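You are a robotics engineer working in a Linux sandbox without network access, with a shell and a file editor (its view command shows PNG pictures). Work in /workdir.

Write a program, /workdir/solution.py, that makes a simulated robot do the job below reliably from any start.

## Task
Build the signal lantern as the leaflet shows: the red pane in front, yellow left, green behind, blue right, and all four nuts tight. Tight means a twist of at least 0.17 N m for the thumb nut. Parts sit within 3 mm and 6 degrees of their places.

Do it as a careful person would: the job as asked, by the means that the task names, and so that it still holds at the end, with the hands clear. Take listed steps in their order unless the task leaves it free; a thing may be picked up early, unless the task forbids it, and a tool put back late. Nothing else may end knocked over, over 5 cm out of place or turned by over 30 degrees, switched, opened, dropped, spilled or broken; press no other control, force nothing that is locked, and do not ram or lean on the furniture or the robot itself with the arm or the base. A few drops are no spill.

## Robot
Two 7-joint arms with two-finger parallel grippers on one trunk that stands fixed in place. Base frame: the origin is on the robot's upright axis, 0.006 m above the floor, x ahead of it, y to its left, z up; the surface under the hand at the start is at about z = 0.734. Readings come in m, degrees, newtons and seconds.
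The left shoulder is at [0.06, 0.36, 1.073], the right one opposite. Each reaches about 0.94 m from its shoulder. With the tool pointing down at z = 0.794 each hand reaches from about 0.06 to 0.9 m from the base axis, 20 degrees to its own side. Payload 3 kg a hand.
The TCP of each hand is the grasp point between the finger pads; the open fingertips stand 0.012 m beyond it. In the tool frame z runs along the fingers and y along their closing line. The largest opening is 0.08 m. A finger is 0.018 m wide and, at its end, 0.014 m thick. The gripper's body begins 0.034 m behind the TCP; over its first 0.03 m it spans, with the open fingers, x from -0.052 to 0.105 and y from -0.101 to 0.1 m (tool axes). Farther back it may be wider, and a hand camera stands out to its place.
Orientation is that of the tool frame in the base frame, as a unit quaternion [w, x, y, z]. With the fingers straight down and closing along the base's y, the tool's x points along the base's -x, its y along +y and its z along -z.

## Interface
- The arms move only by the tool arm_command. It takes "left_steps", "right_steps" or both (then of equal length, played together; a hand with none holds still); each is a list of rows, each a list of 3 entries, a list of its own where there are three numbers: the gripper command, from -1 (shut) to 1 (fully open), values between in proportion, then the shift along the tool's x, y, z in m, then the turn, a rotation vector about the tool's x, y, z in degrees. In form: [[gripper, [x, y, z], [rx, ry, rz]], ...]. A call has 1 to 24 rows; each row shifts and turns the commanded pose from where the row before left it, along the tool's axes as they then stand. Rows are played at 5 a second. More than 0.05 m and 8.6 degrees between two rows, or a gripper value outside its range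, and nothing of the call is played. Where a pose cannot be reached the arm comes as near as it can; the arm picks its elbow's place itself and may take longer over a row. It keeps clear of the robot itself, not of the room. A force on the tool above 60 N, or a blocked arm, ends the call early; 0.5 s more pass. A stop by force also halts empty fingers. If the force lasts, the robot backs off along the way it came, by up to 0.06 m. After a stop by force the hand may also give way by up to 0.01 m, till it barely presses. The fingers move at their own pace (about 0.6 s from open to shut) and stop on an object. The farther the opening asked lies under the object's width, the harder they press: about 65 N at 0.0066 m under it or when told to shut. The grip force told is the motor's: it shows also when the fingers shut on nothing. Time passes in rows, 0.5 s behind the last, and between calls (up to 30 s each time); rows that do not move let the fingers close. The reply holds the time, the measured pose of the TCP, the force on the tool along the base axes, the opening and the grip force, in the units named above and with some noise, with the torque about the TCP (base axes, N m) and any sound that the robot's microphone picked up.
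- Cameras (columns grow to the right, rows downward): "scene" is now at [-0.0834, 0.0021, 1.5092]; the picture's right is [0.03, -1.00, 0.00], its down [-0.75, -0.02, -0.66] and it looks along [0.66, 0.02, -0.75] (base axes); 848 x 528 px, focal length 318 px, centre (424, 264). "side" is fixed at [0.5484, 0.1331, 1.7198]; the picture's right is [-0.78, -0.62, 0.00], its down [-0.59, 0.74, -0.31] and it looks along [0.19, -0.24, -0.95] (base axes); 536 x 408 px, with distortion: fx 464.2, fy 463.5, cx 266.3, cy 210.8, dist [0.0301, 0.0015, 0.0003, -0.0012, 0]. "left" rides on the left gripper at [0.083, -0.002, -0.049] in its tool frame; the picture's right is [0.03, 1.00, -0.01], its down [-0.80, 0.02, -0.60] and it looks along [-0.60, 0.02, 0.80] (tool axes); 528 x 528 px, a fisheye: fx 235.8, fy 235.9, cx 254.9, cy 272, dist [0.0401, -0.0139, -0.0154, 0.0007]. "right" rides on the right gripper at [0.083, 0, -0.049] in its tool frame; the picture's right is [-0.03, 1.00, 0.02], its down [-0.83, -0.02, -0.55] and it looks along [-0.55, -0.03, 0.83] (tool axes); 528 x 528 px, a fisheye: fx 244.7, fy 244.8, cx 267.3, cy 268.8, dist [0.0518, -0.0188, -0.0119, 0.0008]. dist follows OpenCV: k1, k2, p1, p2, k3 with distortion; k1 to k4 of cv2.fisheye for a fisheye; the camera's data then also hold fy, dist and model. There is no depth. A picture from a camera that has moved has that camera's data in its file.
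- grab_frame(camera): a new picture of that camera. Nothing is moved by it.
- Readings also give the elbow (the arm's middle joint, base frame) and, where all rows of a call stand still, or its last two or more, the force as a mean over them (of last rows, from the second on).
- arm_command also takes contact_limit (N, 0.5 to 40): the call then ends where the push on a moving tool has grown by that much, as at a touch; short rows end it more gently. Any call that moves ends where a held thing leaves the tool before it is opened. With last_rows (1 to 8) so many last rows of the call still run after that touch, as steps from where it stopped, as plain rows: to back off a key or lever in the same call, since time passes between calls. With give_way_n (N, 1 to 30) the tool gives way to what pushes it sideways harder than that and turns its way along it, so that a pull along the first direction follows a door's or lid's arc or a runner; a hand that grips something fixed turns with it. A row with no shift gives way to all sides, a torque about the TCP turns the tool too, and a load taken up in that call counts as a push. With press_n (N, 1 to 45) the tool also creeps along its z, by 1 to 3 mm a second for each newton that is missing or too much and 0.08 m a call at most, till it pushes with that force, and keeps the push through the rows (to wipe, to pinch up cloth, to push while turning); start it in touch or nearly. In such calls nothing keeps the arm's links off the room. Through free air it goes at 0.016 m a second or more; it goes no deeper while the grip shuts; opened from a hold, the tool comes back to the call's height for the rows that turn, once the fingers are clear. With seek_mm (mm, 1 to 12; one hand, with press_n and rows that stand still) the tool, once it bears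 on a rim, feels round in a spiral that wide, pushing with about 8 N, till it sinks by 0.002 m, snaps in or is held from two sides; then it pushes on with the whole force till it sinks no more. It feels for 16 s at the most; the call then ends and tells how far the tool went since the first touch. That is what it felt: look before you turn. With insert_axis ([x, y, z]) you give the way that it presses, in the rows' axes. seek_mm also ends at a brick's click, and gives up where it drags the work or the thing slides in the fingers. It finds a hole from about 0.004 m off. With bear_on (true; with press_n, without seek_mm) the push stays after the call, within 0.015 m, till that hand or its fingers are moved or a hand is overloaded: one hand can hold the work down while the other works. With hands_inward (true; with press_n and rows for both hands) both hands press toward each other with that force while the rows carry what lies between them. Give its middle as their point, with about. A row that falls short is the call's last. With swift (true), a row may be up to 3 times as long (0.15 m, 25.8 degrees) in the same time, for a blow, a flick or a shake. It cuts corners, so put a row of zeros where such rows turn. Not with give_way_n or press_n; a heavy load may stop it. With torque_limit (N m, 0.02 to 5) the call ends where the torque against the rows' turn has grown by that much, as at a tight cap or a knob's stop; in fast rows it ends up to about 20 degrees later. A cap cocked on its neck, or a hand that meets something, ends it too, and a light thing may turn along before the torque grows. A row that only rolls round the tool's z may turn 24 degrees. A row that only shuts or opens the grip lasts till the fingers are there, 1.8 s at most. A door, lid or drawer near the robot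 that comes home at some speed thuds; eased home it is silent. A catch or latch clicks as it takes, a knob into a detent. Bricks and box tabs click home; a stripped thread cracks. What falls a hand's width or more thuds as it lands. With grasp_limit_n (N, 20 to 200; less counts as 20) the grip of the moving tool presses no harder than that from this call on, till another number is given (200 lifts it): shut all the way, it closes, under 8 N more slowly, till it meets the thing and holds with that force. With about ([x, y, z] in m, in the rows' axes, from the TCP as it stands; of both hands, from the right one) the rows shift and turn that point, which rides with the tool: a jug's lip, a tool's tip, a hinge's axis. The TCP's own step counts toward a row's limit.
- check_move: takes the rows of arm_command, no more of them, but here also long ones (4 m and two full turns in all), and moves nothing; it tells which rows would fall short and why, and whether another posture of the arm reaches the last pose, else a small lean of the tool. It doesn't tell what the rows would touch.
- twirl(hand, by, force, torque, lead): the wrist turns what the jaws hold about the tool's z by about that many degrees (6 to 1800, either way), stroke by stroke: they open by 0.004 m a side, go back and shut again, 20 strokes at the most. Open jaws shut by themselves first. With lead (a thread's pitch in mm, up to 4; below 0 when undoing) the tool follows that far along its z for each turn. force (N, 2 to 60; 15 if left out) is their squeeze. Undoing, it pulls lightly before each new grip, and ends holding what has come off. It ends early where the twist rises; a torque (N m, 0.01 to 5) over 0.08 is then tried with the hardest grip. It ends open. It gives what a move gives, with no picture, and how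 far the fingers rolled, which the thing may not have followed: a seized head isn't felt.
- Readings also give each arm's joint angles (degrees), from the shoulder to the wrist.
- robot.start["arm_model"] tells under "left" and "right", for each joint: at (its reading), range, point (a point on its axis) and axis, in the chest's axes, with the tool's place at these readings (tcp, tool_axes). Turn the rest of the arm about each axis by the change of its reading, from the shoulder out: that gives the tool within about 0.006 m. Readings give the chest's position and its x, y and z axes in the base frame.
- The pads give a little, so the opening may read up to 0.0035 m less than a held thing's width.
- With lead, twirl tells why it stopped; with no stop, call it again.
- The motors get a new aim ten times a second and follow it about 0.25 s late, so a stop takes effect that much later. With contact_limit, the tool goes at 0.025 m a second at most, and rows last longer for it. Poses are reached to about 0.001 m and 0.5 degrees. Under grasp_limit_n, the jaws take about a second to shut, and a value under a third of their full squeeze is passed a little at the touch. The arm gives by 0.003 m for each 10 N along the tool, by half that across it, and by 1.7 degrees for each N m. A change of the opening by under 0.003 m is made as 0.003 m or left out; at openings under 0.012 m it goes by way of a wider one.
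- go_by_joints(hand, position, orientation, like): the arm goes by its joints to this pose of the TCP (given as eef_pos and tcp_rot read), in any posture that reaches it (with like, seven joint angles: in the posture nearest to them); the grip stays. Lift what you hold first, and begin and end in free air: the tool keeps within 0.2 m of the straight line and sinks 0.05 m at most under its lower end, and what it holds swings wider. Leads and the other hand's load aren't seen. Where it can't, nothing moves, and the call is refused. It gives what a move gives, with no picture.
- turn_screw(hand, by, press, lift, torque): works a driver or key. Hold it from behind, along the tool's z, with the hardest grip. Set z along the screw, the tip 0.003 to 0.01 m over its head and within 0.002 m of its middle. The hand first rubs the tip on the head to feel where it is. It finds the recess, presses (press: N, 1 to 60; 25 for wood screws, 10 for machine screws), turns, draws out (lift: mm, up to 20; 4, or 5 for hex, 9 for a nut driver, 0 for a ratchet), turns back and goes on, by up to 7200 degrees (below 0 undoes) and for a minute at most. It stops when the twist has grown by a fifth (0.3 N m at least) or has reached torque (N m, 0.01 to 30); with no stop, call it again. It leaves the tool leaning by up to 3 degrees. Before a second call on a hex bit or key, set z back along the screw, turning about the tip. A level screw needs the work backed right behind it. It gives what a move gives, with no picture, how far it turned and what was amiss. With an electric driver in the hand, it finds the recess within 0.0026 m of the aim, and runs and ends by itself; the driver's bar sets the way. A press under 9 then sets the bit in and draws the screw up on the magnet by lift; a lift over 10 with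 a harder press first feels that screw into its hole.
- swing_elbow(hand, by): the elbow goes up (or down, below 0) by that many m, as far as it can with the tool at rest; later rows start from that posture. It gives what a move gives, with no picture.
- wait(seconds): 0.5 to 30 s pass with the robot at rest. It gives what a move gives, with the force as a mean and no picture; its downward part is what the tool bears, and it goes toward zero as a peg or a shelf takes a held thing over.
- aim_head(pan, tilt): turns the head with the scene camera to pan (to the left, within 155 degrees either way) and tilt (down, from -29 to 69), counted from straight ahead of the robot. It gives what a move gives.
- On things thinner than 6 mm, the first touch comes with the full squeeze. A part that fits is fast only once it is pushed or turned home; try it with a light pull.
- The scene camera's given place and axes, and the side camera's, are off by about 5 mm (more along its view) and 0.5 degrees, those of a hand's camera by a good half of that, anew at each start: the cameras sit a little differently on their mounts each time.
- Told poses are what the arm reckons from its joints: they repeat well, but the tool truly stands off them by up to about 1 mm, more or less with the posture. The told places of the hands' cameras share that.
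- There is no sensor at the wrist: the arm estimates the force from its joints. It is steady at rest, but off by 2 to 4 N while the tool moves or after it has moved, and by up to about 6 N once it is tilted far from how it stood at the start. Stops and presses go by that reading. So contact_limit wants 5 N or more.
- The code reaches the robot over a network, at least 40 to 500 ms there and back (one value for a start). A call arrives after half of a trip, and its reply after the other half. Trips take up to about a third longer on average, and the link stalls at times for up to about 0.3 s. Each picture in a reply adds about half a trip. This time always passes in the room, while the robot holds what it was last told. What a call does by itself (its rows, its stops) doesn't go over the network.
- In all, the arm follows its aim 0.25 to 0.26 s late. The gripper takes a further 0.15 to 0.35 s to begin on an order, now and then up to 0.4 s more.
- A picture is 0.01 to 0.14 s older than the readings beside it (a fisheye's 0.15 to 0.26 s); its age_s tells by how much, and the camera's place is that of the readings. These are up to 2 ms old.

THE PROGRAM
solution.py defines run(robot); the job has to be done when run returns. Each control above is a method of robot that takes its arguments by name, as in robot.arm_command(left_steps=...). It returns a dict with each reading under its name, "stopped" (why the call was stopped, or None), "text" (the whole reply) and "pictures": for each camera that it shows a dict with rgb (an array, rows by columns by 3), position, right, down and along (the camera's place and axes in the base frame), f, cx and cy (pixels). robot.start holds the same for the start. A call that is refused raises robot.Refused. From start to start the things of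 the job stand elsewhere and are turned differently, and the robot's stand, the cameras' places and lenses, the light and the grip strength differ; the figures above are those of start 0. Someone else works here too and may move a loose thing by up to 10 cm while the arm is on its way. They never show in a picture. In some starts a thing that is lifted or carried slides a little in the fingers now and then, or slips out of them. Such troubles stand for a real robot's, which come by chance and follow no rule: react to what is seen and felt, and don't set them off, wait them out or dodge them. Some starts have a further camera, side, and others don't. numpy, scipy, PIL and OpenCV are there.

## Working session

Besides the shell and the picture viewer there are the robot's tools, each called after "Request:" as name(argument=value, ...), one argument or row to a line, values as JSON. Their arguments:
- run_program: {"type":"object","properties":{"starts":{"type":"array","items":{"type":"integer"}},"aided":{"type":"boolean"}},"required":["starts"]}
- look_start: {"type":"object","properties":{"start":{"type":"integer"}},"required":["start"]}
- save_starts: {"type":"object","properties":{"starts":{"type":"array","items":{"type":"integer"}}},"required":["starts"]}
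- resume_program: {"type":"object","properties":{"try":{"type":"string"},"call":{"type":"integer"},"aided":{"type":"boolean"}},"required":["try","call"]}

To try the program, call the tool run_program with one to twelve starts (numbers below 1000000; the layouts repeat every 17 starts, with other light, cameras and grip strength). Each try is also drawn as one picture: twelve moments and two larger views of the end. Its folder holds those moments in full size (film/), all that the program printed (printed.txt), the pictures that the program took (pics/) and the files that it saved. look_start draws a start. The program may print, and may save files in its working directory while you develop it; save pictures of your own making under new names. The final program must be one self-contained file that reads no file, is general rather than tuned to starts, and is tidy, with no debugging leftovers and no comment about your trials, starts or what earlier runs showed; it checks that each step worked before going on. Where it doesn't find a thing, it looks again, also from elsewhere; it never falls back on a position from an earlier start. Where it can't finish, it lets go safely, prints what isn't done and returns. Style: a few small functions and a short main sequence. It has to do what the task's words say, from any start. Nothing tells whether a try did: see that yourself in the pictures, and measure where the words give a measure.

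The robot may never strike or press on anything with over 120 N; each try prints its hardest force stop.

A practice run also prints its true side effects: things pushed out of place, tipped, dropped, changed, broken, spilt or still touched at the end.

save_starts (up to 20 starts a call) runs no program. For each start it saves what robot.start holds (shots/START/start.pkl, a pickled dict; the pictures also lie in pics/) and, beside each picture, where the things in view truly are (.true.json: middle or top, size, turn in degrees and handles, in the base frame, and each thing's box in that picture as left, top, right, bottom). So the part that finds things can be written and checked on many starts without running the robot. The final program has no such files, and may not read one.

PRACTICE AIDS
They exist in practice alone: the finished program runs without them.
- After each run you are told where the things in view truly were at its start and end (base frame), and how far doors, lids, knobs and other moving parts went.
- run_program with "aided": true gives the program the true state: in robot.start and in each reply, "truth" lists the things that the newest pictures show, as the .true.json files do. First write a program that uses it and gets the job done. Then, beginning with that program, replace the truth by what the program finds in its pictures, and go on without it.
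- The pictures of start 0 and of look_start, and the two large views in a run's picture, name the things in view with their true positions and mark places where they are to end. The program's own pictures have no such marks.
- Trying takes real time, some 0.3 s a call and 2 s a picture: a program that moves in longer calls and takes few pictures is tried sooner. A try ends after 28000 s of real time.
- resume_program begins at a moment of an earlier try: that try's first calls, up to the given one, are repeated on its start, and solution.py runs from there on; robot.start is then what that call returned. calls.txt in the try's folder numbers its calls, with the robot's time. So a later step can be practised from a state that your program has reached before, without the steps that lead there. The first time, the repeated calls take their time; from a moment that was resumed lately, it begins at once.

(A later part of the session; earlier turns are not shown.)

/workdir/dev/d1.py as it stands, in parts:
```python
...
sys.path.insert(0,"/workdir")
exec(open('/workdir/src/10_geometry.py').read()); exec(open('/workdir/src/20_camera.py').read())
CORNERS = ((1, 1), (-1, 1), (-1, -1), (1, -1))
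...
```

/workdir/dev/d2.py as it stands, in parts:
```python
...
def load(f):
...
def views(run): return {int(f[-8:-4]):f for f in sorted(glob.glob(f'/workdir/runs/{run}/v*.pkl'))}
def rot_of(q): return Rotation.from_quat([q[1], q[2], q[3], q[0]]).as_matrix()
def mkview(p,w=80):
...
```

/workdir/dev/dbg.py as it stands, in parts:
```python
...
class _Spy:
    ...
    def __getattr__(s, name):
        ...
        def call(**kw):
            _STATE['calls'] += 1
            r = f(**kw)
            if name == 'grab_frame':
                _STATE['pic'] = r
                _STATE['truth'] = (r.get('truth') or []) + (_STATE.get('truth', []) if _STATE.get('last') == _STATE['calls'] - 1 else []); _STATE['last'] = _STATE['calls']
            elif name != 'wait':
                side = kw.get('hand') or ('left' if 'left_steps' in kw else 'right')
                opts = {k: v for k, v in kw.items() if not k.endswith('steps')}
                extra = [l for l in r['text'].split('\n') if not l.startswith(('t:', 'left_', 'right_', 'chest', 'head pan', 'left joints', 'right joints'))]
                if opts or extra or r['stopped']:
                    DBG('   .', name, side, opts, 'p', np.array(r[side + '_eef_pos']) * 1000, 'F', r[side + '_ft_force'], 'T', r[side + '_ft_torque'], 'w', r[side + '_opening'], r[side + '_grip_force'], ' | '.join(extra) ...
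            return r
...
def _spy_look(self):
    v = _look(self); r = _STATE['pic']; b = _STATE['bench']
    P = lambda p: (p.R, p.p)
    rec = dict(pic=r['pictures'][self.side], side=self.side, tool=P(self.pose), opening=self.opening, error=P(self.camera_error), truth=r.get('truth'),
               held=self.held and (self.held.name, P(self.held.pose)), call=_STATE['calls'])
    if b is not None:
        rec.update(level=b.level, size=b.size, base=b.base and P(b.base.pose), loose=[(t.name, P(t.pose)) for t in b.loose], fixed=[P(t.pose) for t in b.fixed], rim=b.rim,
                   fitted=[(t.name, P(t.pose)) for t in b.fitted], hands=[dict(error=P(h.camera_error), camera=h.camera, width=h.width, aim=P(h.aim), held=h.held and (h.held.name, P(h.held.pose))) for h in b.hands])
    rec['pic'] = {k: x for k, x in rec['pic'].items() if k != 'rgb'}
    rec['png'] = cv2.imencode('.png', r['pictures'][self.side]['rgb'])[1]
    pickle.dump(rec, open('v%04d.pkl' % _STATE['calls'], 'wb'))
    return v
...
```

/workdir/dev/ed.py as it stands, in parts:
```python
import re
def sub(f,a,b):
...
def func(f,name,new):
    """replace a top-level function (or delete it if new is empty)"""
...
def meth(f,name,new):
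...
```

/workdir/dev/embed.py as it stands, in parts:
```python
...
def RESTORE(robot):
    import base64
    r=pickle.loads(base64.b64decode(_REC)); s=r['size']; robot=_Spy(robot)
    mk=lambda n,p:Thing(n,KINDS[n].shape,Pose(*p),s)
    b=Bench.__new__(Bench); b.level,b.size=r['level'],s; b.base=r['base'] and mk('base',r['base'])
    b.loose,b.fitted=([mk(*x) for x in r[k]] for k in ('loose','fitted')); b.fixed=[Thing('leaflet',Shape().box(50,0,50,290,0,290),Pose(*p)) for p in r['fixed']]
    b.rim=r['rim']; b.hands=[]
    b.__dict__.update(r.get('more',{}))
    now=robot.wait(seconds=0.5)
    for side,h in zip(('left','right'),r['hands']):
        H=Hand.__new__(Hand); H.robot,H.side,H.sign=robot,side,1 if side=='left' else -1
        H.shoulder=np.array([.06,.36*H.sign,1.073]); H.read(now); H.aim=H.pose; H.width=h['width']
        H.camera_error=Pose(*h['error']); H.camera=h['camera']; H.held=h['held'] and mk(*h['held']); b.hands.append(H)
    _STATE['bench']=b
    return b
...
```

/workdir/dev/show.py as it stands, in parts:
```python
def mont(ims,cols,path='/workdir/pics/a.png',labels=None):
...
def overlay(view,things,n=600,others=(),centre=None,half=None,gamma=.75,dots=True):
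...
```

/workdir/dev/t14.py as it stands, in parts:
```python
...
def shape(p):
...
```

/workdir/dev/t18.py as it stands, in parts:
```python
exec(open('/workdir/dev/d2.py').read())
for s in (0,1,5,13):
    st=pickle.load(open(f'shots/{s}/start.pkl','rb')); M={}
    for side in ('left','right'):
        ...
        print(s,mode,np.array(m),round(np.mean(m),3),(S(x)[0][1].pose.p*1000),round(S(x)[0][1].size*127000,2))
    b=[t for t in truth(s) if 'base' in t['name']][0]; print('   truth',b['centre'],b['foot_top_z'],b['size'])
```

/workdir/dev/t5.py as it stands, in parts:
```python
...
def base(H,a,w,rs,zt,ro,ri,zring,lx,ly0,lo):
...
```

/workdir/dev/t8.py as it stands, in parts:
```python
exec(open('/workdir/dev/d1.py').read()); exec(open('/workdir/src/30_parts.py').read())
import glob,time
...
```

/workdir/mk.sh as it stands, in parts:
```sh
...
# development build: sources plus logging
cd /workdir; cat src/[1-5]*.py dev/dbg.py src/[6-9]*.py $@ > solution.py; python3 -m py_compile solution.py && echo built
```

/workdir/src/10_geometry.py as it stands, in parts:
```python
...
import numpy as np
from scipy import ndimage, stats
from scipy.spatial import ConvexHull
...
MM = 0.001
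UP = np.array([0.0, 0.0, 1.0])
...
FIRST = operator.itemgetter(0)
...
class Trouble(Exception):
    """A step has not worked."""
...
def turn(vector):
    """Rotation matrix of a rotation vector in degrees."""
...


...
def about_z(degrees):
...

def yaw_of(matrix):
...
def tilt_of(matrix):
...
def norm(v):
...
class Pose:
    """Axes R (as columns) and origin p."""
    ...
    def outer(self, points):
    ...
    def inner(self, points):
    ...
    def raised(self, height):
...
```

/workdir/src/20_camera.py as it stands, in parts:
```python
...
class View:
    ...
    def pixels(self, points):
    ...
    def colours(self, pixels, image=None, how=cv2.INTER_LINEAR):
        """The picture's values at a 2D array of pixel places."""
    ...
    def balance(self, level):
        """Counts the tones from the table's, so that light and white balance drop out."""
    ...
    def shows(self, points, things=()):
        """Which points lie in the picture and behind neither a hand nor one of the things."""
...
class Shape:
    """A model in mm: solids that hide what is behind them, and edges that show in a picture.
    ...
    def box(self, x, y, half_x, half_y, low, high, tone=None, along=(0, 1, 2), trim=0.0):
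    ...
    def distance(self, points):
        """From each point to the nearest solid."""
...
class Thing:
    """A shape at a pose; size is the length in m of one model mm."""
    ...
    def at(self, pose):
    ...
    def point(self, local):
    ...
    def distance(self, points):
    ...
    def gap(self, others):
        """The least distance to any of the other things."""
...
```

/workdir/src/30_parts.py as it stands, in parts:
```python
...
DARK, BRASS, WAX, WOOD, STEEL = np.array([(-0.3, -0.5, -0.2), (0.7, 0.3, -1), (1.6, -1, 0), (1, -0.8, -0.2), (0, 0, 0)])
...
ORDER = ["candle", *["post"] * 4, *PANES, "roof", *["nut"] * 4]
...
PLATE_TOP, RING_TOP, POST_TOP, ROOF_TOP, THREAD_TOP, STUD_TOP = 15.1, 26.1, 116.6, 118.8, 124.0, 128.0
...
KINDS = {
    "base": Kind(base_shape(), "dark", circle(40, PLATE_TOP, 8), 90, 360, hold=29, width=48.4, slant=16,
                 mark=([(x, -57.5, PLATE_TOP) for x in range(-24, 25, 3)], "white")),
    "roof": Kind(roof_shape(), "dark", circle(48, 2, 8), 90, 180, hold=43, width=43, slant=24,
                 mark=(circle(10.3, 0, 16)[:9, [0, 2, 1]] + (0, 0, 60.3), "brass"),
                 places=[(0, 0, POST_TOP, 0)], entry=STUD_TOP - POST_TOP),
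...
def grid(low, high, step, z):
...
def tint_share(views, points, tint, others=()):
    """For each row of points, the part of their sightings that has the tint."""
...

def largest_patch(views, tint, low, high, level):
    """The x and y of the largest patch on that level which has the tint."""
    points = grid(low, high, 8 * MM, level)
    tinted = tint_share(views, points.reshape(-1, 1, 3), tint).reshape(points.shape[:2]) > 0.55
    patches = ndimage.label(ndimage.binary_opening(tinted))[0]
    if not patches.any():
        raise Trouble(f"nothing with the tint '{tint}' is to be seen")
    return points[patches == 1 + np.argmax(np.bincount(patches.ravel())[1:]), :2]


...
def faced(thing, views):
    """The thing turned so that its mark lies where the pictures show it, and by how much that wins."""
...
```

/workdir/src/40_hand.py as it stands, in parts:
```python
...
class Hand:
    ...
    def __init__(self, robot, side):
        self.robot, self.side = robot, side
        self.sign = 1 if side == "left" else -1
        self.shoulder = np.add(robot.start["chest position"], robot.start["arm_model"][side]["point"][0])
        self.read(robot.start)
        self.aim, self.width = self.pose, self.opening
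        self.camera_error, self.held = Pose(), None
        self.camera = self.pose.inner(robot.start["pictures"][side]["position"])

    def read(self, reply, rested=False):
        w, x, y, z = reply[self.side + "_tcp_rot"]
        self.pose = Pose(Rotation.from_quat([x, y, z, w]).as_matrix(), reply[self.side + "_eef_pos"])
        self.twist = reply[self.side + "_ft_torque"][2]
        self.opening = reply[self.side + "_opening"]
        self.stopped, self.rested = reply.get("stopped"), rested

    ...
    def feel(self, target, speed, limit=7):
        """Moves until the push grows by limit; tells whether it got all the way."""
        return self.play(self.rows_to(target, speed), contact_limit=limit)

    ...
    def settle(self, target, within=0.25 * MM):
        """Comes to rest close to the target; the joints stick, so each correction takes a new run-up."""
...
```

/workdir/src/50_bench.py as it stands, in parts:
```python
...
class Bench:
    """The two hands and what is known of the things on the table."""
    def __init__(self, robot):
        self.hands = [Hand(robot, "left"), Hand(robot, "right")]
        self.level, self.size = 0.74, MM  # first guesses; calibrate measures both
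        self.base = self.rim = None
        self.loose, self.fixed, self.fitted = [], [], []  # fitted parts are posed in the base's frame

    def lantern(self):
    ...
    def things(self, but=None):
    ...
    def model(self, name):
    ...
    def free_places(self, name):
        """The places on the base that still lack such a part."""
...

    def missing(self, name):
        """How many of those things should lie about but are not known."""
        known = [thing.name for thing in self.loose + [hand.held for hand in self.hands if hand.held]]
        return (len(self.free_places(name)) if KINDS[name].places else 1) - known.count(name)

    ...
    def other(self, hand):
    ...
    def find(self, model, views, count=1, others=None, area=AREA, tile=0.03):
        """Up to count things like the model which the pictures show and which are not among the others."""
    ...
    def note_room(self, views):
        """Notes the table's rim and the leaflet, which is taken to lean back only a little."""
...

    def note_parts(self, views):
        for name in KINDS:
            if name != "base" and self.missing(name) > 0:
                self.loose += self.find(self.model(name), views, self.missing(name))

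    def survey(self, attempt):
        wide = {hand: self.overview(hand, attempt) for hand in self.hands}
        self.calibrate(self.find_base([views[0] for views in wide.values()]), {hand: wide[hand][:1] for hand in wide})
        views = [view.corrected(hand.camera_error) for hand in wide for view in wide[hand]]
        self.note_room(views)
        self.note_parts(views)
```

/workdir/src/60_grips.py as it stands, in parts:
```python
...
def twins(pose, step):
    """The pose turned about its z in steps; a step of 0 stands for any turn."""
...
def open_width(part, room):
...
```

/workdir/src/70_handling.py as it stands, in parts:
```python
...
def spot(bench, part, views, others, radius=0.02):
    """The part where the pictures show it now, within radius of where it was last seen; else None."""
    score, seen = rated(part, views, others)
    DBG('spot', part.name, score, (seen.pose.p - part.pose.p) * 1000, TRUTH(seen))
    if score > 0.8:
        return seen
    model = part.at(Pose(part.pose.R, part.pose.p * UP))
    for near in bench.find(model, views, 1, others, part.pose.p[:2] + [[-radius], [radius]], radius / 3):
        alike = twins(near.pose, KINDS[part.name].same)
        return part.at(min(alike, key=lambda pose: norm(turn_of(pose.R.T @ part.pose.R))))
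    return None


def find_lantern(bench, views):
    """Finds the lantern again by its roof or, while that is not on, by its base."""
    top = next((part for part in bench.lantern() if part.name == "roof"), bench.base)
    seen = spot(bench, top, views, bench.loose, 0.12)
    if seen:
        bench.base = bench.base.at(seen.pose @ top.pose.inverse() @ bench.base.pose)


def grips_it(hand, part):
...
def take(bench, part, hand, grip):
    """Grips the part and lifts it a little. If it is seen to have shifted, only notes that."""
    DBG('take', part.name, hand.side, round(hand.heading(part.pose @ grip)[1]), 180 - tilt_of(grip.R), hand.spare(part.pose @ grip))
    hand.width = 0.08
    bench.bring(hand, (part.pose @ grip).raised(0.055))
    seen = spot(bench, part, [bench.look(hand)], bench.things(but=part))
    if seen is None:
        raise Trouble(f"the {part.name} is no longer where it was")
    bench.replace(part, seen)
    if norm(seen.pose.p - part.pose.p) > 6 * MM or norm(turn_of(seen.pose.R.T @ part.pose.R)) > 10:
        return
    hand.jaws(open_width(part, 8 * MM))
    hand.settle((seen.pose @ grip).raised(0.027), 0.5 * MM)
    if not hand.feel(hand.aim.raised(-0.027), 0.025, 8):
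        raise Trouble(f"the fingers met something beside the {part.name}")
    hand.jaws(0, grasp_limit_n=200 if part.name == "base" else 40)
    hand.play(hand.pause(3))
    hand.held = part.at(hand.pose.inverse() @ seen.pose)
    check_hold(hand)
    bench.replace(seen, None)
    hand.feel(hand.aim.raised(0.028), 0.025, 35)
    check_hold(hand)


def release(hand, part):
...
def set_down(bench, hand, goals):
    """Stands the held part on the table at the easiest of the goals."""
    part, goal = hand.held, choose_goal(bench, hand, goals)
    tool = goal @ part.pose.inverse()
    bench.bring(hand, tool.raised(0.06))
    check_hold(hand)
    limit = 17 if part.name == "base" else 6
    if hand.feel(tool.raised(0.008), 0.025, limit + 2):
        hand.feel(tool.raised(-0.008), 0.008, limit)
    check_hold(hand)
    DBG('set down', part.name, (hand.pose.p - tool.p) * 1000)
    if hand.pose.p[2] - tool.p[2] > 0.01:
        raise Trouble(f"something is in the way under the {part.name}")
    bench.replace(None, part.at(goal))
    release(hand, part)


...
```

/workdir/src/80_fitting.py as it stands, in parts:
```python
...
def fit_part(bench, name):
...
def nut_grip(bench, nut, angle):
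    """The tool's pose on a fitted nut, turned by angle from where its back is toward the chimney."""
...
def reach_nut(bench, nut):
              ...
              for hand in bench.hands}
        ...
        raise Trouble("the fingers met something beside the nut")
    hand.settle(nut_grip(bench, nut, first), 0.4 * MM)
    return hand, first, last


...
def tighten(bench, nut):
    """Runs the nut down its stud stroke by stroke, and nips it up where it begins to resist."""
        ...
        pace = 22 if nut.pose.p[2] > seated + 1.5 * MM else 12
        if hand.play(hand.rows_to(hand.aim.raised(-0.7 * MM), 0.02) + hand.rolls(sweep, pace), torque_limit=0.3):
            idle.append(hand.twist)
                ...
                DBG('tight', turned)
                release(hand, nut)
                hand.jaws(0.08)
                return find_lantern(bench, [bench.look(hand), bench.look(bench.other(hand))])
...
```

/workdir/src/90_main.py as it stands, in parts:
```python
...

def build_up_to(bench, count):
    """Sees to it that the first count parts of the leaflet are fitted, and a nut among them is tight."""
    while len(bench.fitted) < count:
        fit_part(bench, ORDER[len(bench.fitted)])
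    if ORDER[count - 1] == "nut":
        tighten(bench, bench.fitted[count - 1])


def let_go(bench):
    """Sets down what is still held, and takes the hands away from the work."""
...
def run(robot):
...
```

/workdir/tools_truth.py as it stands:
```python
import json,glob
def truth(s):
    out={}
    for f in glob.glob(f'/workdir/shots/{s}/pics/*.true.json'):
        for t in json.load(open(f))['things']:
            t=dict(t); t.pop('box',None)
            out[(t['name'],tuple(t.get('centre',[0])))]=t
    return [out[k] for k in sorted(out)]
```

```bash
cd /workdir && python3 - <<'EOF'
exec(open('/workdir/dev/ed.py').read())
sub('src/80_fitting.py','    hand.settle(nut_grip(bench, nut, first), 0.4 * MM)\n','')
sub('src/80_fitting.py',"                release(hand, nut)\n","                bench.tight.append(nut)\n                release(hand, nut)\n")
sub('src/50_bench.py',"        self.loose, self.fixed, self.fitted = [], [], []  # fitted parts are posed in the base's frame\n","        self.loose, self.fixed = [], []\n        self.fitted, self.tight = [], []  # parts posed in the base's frame, and the tight nuts among them\n")
sub('src/50_bench.py','''    def missing(self, name):''','''    def slack_nuts(self):
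        return [part for part in self.fitted if part.name == "nut" and part not in self.tight]

    def missing(self, name):''')
func('src/90_main.py','build_up_to','''
def build_up_to(bench, count):
    """Sees to it that the first count parts of the leaflet are fitted, and that the nuts among them are tight."""
    while len(bench.fitted) < count or bench.slack_nuts():
        if bench.slack_nuts():
            tighten(bench, bench.slack_nuts()[0])
        else:
            fit_part(bench, ORDER[len(bench.fitted)])
''')
sub('src/70_handling.py','alike = twins(near.pose, KINDS[part.name].same)','alike = twins(near.pose, KINDS[part.name].repeat)')
sub('src/70_handling.py','''    if seen:
        bench.base =''','''    if seen:
        turned, lead = faced(seen, views)
        seen = turned if top is bench.base and lead > 0.5 else seen
        bench.base =''')
meth('src/50_bench.py','note_parts','''
    def note_parts(self, views):
        for name in KINDS:
            if name != "base" and self.missing(name) > 0:
                self.loose += self.find(self.model(name), views, self.missing(name))
        if self.missing("nut") > 0 and not self.free_places("roof"):
            nut = self.model("nut")
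            self.loose += self.find(nut.at(nut.pose.raised(ROOF_TOP * self.size)), views,
                                    area=self.base.pose.p[:2] + [[-0.09], [0.09]])
''')
EOF
cat > dev/fake.py <<'EOF'
# kinematic dry run of the planning on all layouts
exec(open('/workdir/dev/d2.py').read())
LOG=[]
def DBG(*a,level=1):
    if a[0]=='take': LOG.append('%s/%s%s'%(a[1],a[2][0],'' if abs(a[4])<1 else '%.0f'%a[4]))
    if a[0]=='plan' and min(a[2],default=9)>3: LOG.append('(%.1f)'%min(a[2],default=99))
    if a[0] in('set down',): LOG.append('SET')
    if a[0]=='site': LOG.append('site(%.2f,%.2f)'%tuple(a[1][:2]))
    if a[0]=='tighten': LOG.append('T%s%d'%(a[1][0],a[2]-a[3]))
    if a[0]=='TROUBLE': LOG.append(str(a[1])); raise KeyError(a[1])
class Fake:
    class Refused(Exception): pass
    def __init__(s,st): s.start=st; s.P={k:Pose(rot_of(st[k+'_tcp_rot']),st[k+'_eef_pos']) for k in('left','right')}; s.w={'left':.08,'right':.08}; s.hard=False; s.turned=0; s.t=0; s.n=0; s.B=None
    def reply(s,stopped=None):
        r={'stopped':stopped}
        for k,P in s.P.items():
            q=Rotation.from_matrix(P.R).as_quat(); r.update({k+'_tcp_rot':[q[3],*q[:3]],k+'_eef_pos':P.p,k+'_ft_torque':[0,0,.5*s.hard],k+'_opening':s.w[k]})
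        return r
    def wait(s,seconds): return s.reply()
    def arm_command(s,**kw):
        k='left' if 'left_steps' in kw else 'right'; rows=kw[k+'_steps']; assert 0<len(rows)<=24; s.n+=1; s.t+=.8
        h=s.B.hands[k=='right']; o=s.B.other(h)
        for g,d,r in rows:
            assert norm(np.array(d))<=.05 and (norm(np.array(r))<=8.6 or (not any(d) and not any(r[:2]) and abs(r[2])<=24)) and -1<=g<=1,(g,d,r)
            s.P[k]=s.P[k]@Pose(turn(r),d); s.w[k]=max((g+1)*.04,open_width(h.held,0) if h.held else 0); s.t+=max(.2,norm(np.array(d))/.025*('contact_limit' in kw))
            if norm(np.array(d))>.012 or (norm(np.array(r))>4 and s.P[k].p[2]>s.B.level+.16):
                body=h.body(s.P[k],s.w[k]); T=s.B.things()+[o.body(o.pose,o.opening)]
                for t in T:
                    if t.distance(s.P[k].p[None])[0]<.2:
                        g1=body.gap([t]); g2=h.held.at(s.P[k]@h.held.pose).gap([t]) if h.held else 1
                        if min(g1,g2)<(.02 if t.name=='hand' else .006): LOG.append('NEAR:%s %.0f/%.0f'%(t.name,g1*1000,g2*1000))
        if 'grasp_limit_n' in kw: s.hard=kw['grasp_limit_n']==200
        if 'torque_limit' in kw:
            s.turned+=sum(r[2][2] for r in rows)
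            if s.turned>2100: s.turned=0; return s.reply('torque')
        return s.reply()
grips_it=lambda h,p:True; sight=lambda b,h:[]; see_play=lambda b,v:None; spot=lambda b,p,*a:p; is_fitted=lambda *a:True; find_lantern=lambda *a:None
Bench.look=lambda b,h:None
def lower(hand,home): hand.feel(hand.aim.raised(home-hand.aim.p[2]),.02)
for s in map(int,sys.argv[1:]):
    st=pickle.load(open(f'shots/{s}/start.pkl','rb')); T=truth(s); b=[t for t in T if 'base' in t['name']][0]; R=Fake(st); LOG.clear(); t0=time.time()
    def survey(B,attempt):
        R.B=B; B.level,B.size=b['foot_top_z'][0],b['size'][0]/127
        def mk(n,t): m=B.model(n); return m.at(Pose(about_z(t['yaw']),(*t['centre'][:2],m.pose.p[2])))
        B.base=mk('base',b); B.rim=np.array([[-1,0,.3],[1,0,-1.0],[0,1,-.55],[0,-1,-.55]])
        B.loose=[mk(n,t) for n in KINDS if n!='base' for t in T if n in t['name'] and ('rack' in n)==('rack' in t['name'])]
        far=max(t.point(t.shape.frame)[:,0].max() for t in B.things())
        B.fixed=[Thing("leaflet",Shape().box(50,0,50,290,0,290),Pose(turn((0,15,0)),(max(far+.03,.86),0,B.level)))]
    Bench.survey=survey
    try: run(R)
    except KeyError: pass
    print(s,' '.join(LOG),'| %.0fs sim, %d calls, %.0fs cpu'%(R.t,R.n,time.time()-t0),flush=True)
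EOF
(python3 dev/fake.py 0 1 2 3 4 5 6 7 8 & python3 dev/fake.py 9 10 11 12 13 14 15 16; wait) 2>&1 | grep -v "^The lantern"
```

```text
0 site(0.44,0.20) base/r SET candle/l post/l post/l post/l post/l yellow/r8 green/r red/r (inf) (inf) no blue is to be seen that a hand can get at | 320s sim, 149 calls, 4s cpu
9 site(0.54,0.04) candle/l post/l (3.9) post/l (4.2) post/l post/l yellow/r green/r (inf) (inf) no red is to be seen that a hand can get at | 238s sim, 113 calls, 6s cpu
10 site(0.58,0.02) candle/l post/l post/l post/l post/l yellow/r (inf) (inf) no green is to be seen that a hand can get at | 191s sim, 97 calls, 3s cpu
Traceback (most recent call last):
  File "/workdir/dev/fake.py", line 50, in <module>
    try: run(R)
         ~~~^^^
  File "/workdir/src/90_main.py", line 77, in run
    persist(bench, make_room, bench)
    ~~~~~~~^^^^^^^^^^^^^^^^^^^^^^^^^
  File "/workdir/src/90_main.py", line 45, in persist
    return step(*arguments)
  File "/workdir/src/70_handling.py", line 102, in make_room
    take(bench, bench.base, hand, grip)
    ~~~~^^^^^^^^^^^^^^^^^^^^^^^^^^^^^^^
  File "/workdir/src/70_handling.py", line 42, in take
    bench.bring(hand, (part.pose @ grip).raised(0.055))
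    ~~~~~~~~~~~^^^^^^^^^^^^^^^^^^^^^^^^^^^^^^^^^^^^^^^^
  File "/workdir/src/50_bench.py", line 67, in bring
    self.stand_by(self.other(hand), (hand.pose.p, pose.p))
    ~~~~~~~~~~~~~^^^^^^^^^^^^^^^^^^^^^^^^^^^^^^^^^^^^^^^^^
  File "/workdir/src/50_bench.py", line 63, in stand_by
    hand.travel(pose, self.level + CRUISE * self.size)
    ~~~~~~~~~~~^^^^^^^^^^^^^^^^^^^^^^^^^^^^^^^^^^^^^^^
  File "/workdir/src/40_hand.py", line 122, in travel
    self.go(*ends, target)
    ~~~~~~~^^^^^^^^^^^^^^^
  File "/workdir/src/40_hand.py", line 112, in go
    if not self.play(rows + self.pause(1)):
           ~~~~~~~~~^^^^^^^^^^^^^^^^^^^^^^
  File "/workdir/src/40_hand.py", line 98, in play
    self.read(self.robot.arm_command(**{self.side + "_steps": rows[first:first + 24]}, **options))
              ~~~~~~~~~~~~~~~~~~~~~~^^^^^^^^^^^^^^^^^^^^^^^^^^^^^^^^^^^^^^^^^^^^^^^^^^^^^^^^^^^^^
  File "/workdir/dev/fake.py", line 24, in arm_command
    assert norm(np.array(d))<=.05 and (norm(np.array(r))<=8.6 or (not any(d) and not any(r[:2]) and abs(r[2])<=24)) and -1<=g<=1,(g,d,r)
           ^^^^^^^^^^^^^^^^^^^^^^^^^^^^^^^^^^^^^^^^^^^^^^^^^^^^^^^^^^^^^^^^^^^^^^^^^^^^^^^^^^^^^^^^^^^^^^^^^^^^^^^^^^^^^^^^^^^^^
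AssertionError: (1.005, [0.0, 0.0, 0.0], [0.0, 0.0, 0.0])
1 site(0.60,-0.06) base/l SET candle/l NEAR:post 5/1000 post/r post/l post/l post/l yellow/r green/r (9.2) (9.0) red/r25 blue/r roof/r nut/r Tl108 nut/r Tr108 nut/l Tr108 nut/l Tl102 | 994s sim, 463 calls, 22s cpu
2 site(0.51,0.04) candle/l post/l post/l post/l8 (3.6) post/l16 yellow/r green/r red/r (5.9) blue/r24 roof/r nut/r Tl108 nut/l Tr108 nut/l Tr108 nut/l Tl108 | 946s sim, 442 calls, 18s cpu
3 site(0.64,-0.01) base/r SET candle/l post/l post/l post/l post/l yellow/r green/r (inf) (inf) no red is to be seen that a hand can get at | 266s sim, 130 calls, 4s cpu
Traceback (most recent call last):
  File "/workdir/dev/fake.py", line 50, in <module>
    try: run(R)
         ~~~^^^
  File "/workdir/src/90_main.py", line 77, in run
    persist(bench, make_room, bench)
    ~~~~~~~^^^^^^^^^^^^^^^^^^^^^^^^^
  File "/workdir/src/90_main.py", line 45, in persist
    return step(*arguments)
  File "/workdir/src/70_handling.py", line 102, in make_room
    take(bench, bench.base, hand, grip)
    ~~~~^^^^^^^^^^^^^^^^^^^^^^^^^^^^^^^
  File "/workdir/src/70_handling.py", line 42, in take
    bench.bring(hand, (part.pose @ grip).raised(0.055))
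    ~~~~~~~~~~~^^^^^^^^^^^^^^^^^^^^^^^^^^^^^^^^^^^^^^^^
  File "/workdir/src/50_bench.py", line 67, in bring
    self.stand_by(self.other(hand), (hand.pose.p, pose.p))
    ~~~~~~~~~~~~~^^^^^^^^^^^^^^^^^^^^^^^^^^^^^^^^^^^^^^^^^
  File "/workdir/src/50_bench.py", line 63, in stand_by
    hand.travel(pose, self.level + CRUISE * self.size)
    ~~~~~~~~~~~^^^^^^^^^^^^^^^^^^^^^^^^^^^^^^^^^^^^^^^
  File "/workdir/src/40_hand.py", line 122, in travel
    self.go(*ends, target)
    ~~~~~~~^^^^^^^^^^^^^^^
  File "/workdir/src/40_hand.py", line 112, in go
    if not self.play(rows + self.pause(1)):
           ~~~~~~~~~^^^^^^^^^^^^^^^^^^^^^^
  File "/workdir/src/40_hand.py", line 98, in play
    self.read(self.robot.arm_command(**{self.side + "_steps": rows[first:first + 24]}, **options))
              ~~~~~~~~~~~~~~~~~~~~~~^^^^^^^^^^^^^^^^^^^^^^^^^^^^^^^^^^^^^^^^^^^^^^^^^^^^^^^^^^^^^
  File "/workdir/dev/fake.py", line 24, in arm_command
    assert norm(np.array(d))<=.05 and (norm(np.array(r))<=8.6 or (not any(d) and not any(r[:2]) and abs(r[2])<=24)) and -1<=g<=1,(g,d,r)
           ^^^^^^^^^^^^^^^^^^^^^^^^^^^^^^^^^^^^^^^^^^^^^^^^^^^^^^^^^^^^^^^^^^^^^^^^^^^^^^^^^^^^^^^^^^^^^^^^^^^^^^^^^^^^^^^^^^^^^
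AssertionError: (1.0025, [0.0, 0.0, 0.0], [0.0, 0.0, 0.0])
```

```bash
cd /workdir && python3 - <<'EOF'
exec(open('/workdir/dev/ed.py').read())
sub('src/40_hand.py','self.aim, self.width = self.pose, self.opening','self.aim, self.width = self.pose, 0.08')
EOF
python3 - <<'EOF'
exec(open('/workdir/dev/d2.py').read())
print({t['name'] for s in range(37) for t in truth(s)})
for s in (0,17,34,9,26): print(s,[(t['name'][:6],t['centre'][:2],t['yaw']) for t in truth(s) if 'rack' in t['name'] or 'base' in t['name'] or 'leaf' in t['name'] or 'candle' in t['name']])
def DBG(*a,**k): pass
L={}; ims=[]
sets=[]
for f in sorted(glob.glob('runs/007_start*/pics.pkl')):
    s=int(f.split('start')[1].split('/')[0]); P=pickle.load(open(f,'rb')); sets.append((s,[mkview(p) for k,p in P.items() if k!='scene']))
for run in ('016_start0','016_start1','016_start5','016_start13','010_start9'):
    F=views(run); sets.append((int(run.split('start')[1]),[load(F[k]) for k in sorted(F)[:4]]))
for s,V in sets:
    T=truth(s%17); b=[t for t in T if 'base' in t['name']][0]; z=b['foot_top_z'][0]
    for v in V: v.balance(z)
    B=Bench.__new__(Bench); B.level=z; B.note_room(V); l=B.fixed[0]; L[s%17]=((l.pose.R,l.pose.p),B.rim)
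    flat=Pose(about_z(yaw_of(l.pose.R)),l.pose.p)
    print(s,s%17,l.pose.p[:2]*1000,round(yaw_of(l.pose.R)),sorted((round(-flat.inner(t['centre'])[0]*1000),round(flat.inner(t['centre'])[1]*1000)) for t in T if t['name'].endswith('pane'))[:2])
pickle.dump(L,open('dev/rooms.pkl','wb')); print(sorted(L))
EOF
```

```text
{'lantern base', 'corner post', 'yellow pane', 'lantern candle', 'red pane', 'green pane', 'thumb nut', 'pane rack', 'blue pane', 'post rack', 'lantern roof'}
0 [('lanter', [0.715, -0.035], 87.0), ('lanter', [0.651, 0.078], 143.0), ('post r', [0.754, 0.153], -85.0)]
17 [('lanter', [0.715, -0.035], 87.0), ('lanter', [0.651, 0.078], 143.0), ('post r', [0.754, 0.153], -85.0)]
34 [('lanter', [0.715, -0.035], 87.0), ('lanter', [0.651, 0.078], 143.0), ('pane r', [0.793, -0.234], -104.0)]
9 [('lanter', [0.541, 0.04], -112.0), ('lanter', [0.732, 0.075], -8.0), ('pane r', [0.776, -0.181], -87.0)]
26 [('lanter', [0.541, 0.04], -112.0), ('lanter', [0.732, 0.075], -8.0), ('pane r', [0.776, -0.181], -87.0)]
102 0 [964.   -91.65] 0 [(131, -97), (157, -202)]
104 2 [948.   232.81] 0 [(130, -356), (132, -248)]
105 3 [964.    36.03] 0 [(116, -268), (127, -380)]
106 4 [916.12 256.63] 10 [(266, -498), (297, -391)]
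107 5 [ 902.76 -226.34] 5 [(252, -141), (300, -241)]
108 6 [ 932.   -114.07] 0 [(55, -162), (101, -52)]
110 8 [ 910.95 -102.94] -3 [(75, -123), (125, -92)]
113 11 [930.08 194.35] -4 [(161, -448), (205, -345)]
114 12 [945.24 -44.81] -6 [(65, -336), (71, -228)]
115 13 [ 958.44 -266.82] 2 [(203, -49), (228, -165)]
116 14 [967.04 107.32] -9 [(51, -341), (104, -238)]
117 15 [ 960.4  -192.49] 22 [(152, 75), (175, 183)]
0 0 [956.   -21.14] 0 [(123, -168), (149, -273)]
1 1 [ 956.   -157.18] 0 [(159, -119), (171, -227)]
5 5 [ 900.   -200.95] 0 [(237, -186), (277, -290)]
13 13 [ 892.   -291.75] 0 [(134, -32), (154, -149)]
9 9 [929.93  39.16] 8 [(147, -141), (156, -258)]
[0, 1, 2, 3, 4, 5, 6, 8, 9, 11, 12, 13, 14, 15]
```

```bash
cd /workdir && python3 - <<'EOF'
exec(open('/workdir/dev/d2.py').read())
ims=[]
for s in (108,116,117):
    P=pickle.load(open(f'runs/007_start{s}/pics.pkl','rb')); ks=[k for k in P if k!='scene']
    st=pickle.load(open(f'shots/{s%17}/start.pkl','rb'))
    ims+= [cv2.resize(st['pictures']['scene']['rgb'][0:400,224:624],(480,480)),*(cv2.resize(P[k]['rgb'][::-1,::-1],(480,480)) for k in (ks[0],ks[2]))]
mont(ims,3)
EOF
grep -l -i leaflet dev/*.py
```

```text
dev/embed.py
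dev/fake.py
```

View /workdir/pics/a.png

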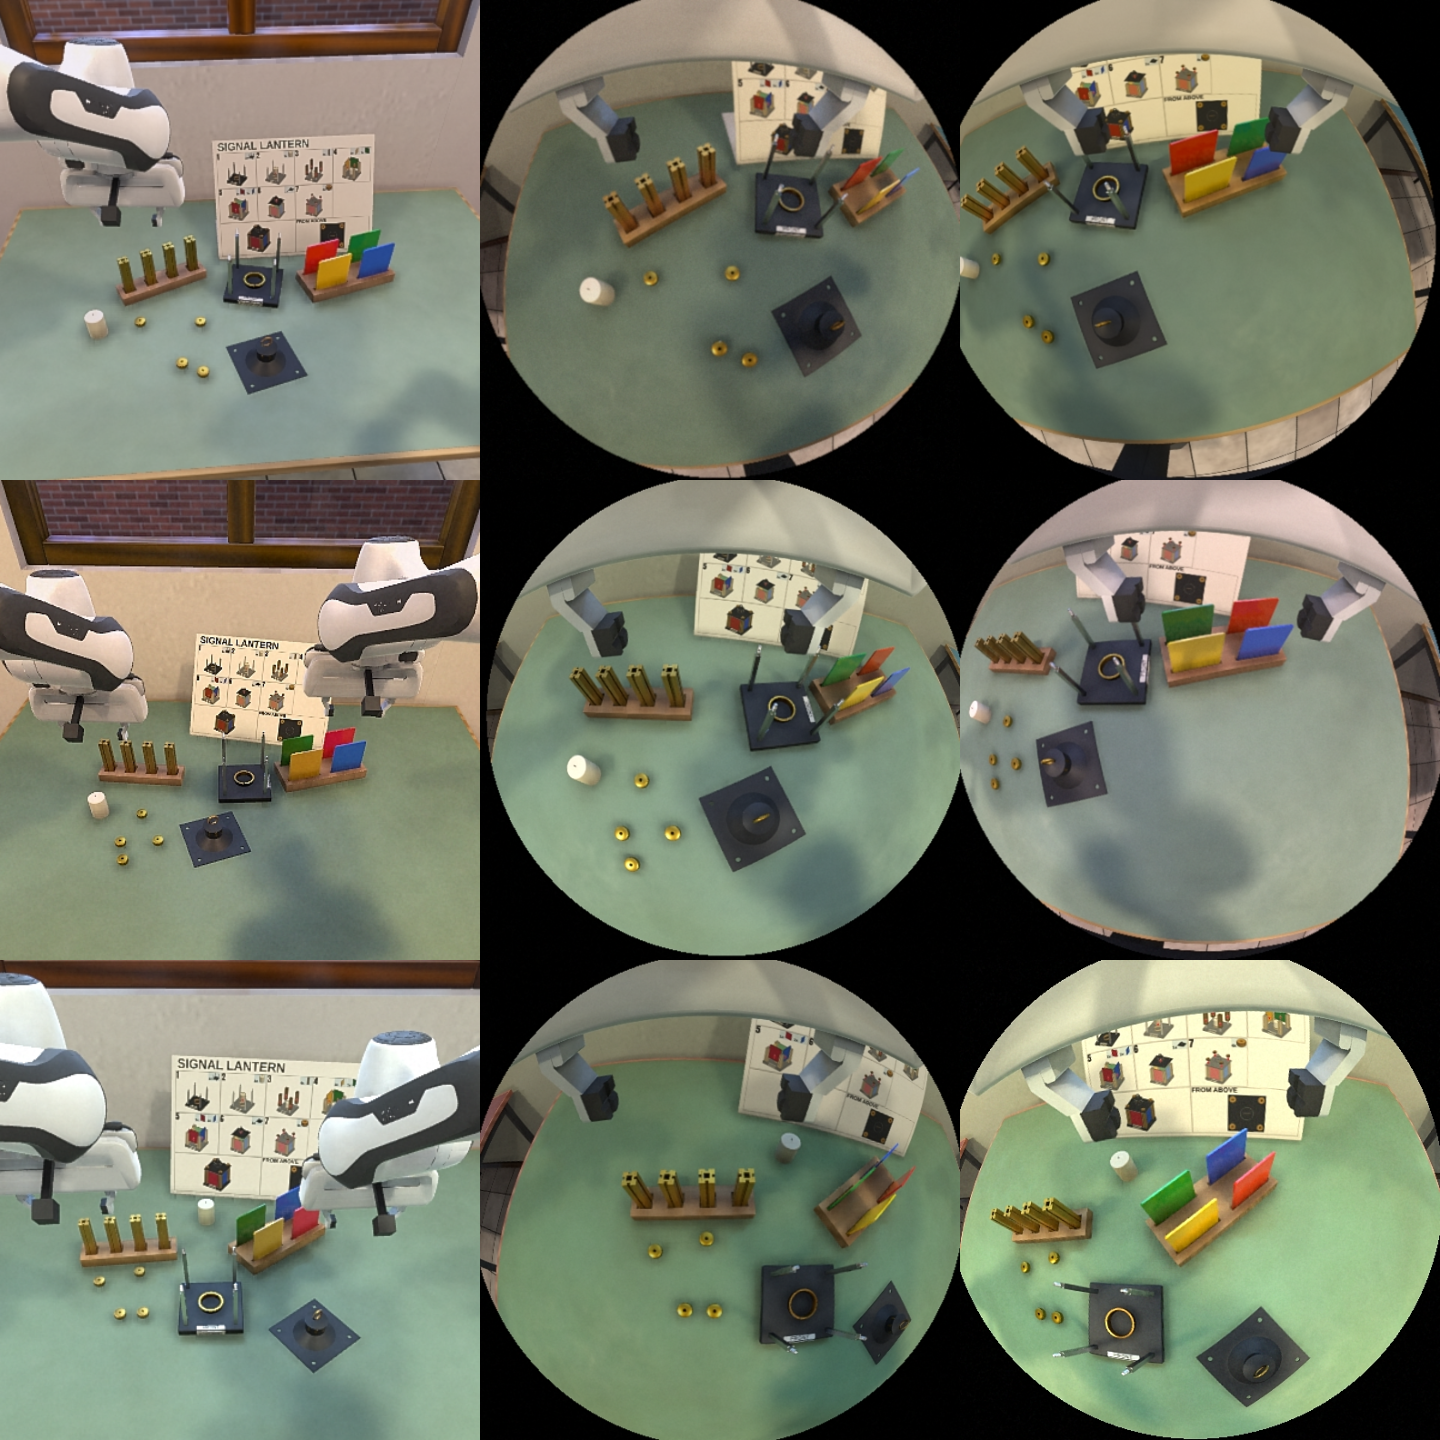

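```bash
cd /workdir && python3 - <<'EOF'
exec(open('/workdir/dev/ed.py').read())
func('src/30_parts.py','largest_patch','''
def find_rim(views, level):
    """The lines that bound the table, as far as it is seen: rows of outward normal and offset."""
    points = grid((0.1, -0.8), (1.1, 0.8), 8 * MM, level)
    tinted = tint_share(views, points.reshape(-1, 1, 3), "table").reshape(points.shape[:2]) > 0.55
    patches = ndimage.label(ndimage.binary_opening(tinted))[0]
    if not patches.any():
        raise Trouble("the table is not to be seen")
    return ConvexHull(points[patches == 1 + np.argmax(np.bincount(patches.ravel())[1:]), :2]).equations


def brightening(view, points):
    """From -1 to 1: how clearly the picture gets brighter over each point, from the row before to the row after."""
    red, shown = view.colours(view.pixels(points), view.tones)[..., 0], view.shows(points)
    return np.clip(np.gradient(red, axis=0) / 0.15, -1, 1) * shown


def find_leaflet(views, level):
    """The card that leans behind the parts, by its foot on the table and then by its two sides."""
    points = grid((0.72, -0.55), (1.05, 0.55), 4 * MM, level)
    votes = sum(brightening(view, points) * view.tinted(points - (0.008, 0, 0), "table")
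                * view.tinted(points + (0.008, 0, 0), "white") for view in views)
    lines = []
    for R in map(about_z, np.arange(-30, 30, 0.5)):
        counts = np.bincount(np.rint(points @ R[:, 0] / (4 * MM)).astype(int).ravel(), votes.ravel())
        lines.append((counts.max(), Pose(R, R[:, 0] * counts.argmax() * 4 * MM + level * UP)))
    across = np.arange(-800, 800, 4)
    face = np.stack(np.meshgrid([0], across, np.arange(10, 220, 5), indexing="ij"), -1)[0] * MM
    cards = []
    for lean in range(5, 35):
        pose = max(lines, key=FIRST)[1] @ Pose(turn((0, lean, 0)))
        steps = sum(brightening(view, pose.outer(face)).mean(1) for view in views)
        sides = (steps[:, None] - steps) * (abs(across - across[:, None] - 445) < 70)
        right, left = across[list(np.unravel_index(sides.argmax(), sides.shape))]
        shape = Shape().box(20, (left + right) / 2, 20, (left - right) / 2 + 8, 0, 340)
        cards.append((sides.max(), Thing("leaflet", shape, pose)))
    return max(cards, key=FIRST)[1]
''')
meth('src/50_bench.py','note_room','')
sub('src/50_bench.py','        self.note_room(views)\n','        self.fixed, self.rim = [find_leaflet(views, self.level)], find_rim(views, self.level)\n')
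sub('src/10_geometry.py','import ndimage, stats','import ndimage')
sub('dev/dbg.py','fixed=[P(t.pose) for t in b.fixed]','fixed=[(P(t.pose), t.shape.boxes) for t in b.fixed]')
sub('dev/embed.py',"b.fixed=[Thing('leaflet',Shape().box(50,0,50,290,0,290),Pose(*p)) for p in r['fixed']]","b.fixed=[Thing('leaflet',Shape(),Pose(*p)) for p,_ in r['fixed']]; b.fixed[0].shape.boxes=r['fixed'][0][1]; b.tight=[]")
EOF
cat > dev/t19.py <<'EOF'
exec(open('/workdir/dev/d2.py').read())
L={}; ims=[]; sets=[]
for f in sorted(glob.glob('runs/007_start*/pics.pkl')):
    s=int(f.split('start')[1].split('/')[0]); P=pickle.load(open(f,'rb')); sets.append((s,[mkview(p) for k,p in P.items() if k!='scene']))
for run in ('016_start0','016_start1','016_start5','016_start13','010_start9'):
    F=views(run); sets.append((int(run.split('start')[1]),[load(F[k]) for k in sorted(F)[:4]]))
for s,V in sets:
    T=truth(s%17); b=[t for t in T if 'base' in t['name']][0]; z=b['foot_top_z'][0]
    for v in V: v.balance(z)
    t0=time.time(); l=find_leaflet(V,z); L[s%17]=((l.pose.R,l.pose.p),l.shape.boxes,find_rim(V,z)); lo,hi=l.shape.boxes[0]
    c=l.point((0,(lo[1]+hi[1])/2,0))
    print(s,s%17,(c[:2]*1000).round(),'yaw',round(yaw_of(l.pose.R),1),'lean',round(tilt_of(l.pose.R)),'w',hi[1]-lo[1]-16,'%.0fs'%(time.time()-t0))
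    m=Thing('l',Shape(8).box(1,(lo[1]+hi[1])/2,1,(hi[1]-lo[1])/2-8,0,340,STEEL),l.pose)
    ims.append(overlay(V[2],[m],330,centre=c+(.03,0,.05),half=150)[60:270])
pickle.dump(L,open('dev/rooms.pkl','wb')); mont(ims,5)
EOF
python3 dev/t19.py
```

```text
102 0 [954. -85.] yaw 1.0 lean 27 w 452.0 2s
104 2 [944. 119.] yaw 2.0 lean 21 w 444.0 2s
105 3 [960. -32.] yaw -2.5 lean 26 w 436.0 2s
106 4 [934. 125.] yaw 12.0 lean 27 w 416.0 1s
107 5 [ 894. -250.] yaw 3.0 lean 33 w 432.0 2s
108 6 [ 927. -116.] yaw 7.5 lean 27 w 424.0 2s
110 8 [905. -82.] yaw -2.5 lean 31 w 436.0 2s
113 11 [883. 118.] yaw -3.0 lean 27 w 424.0 2s
114 12 [936. -94.] yaw -4.5 lean 34 w 424.0 2s
115 13 [ 880. -241.] yaw -2.0 lean 33 w 412.0 2s
116 14 [948.  -8.] yaw -8.0 lean 29 w 400.0 2s
117 15 [ 899. -129.] yaw -7.0 lean 30 w 452.0 2s
0 0 [957. -90.] yaw 0.5 lean 27 w 452.0 2s
1 1 [ 944. -159.] yaw 1.5 lean 27 w 392.0 2s
5 5 [ 896. -255.] yaw 2.5 lean 28 w 428.0 2s
13 13 [ 879. -231.] yaw -2.5 lean 27 w 408.0 1s
9 9 [936. -24.] yaw 8.0 lean 27 w 396.0 1s
```

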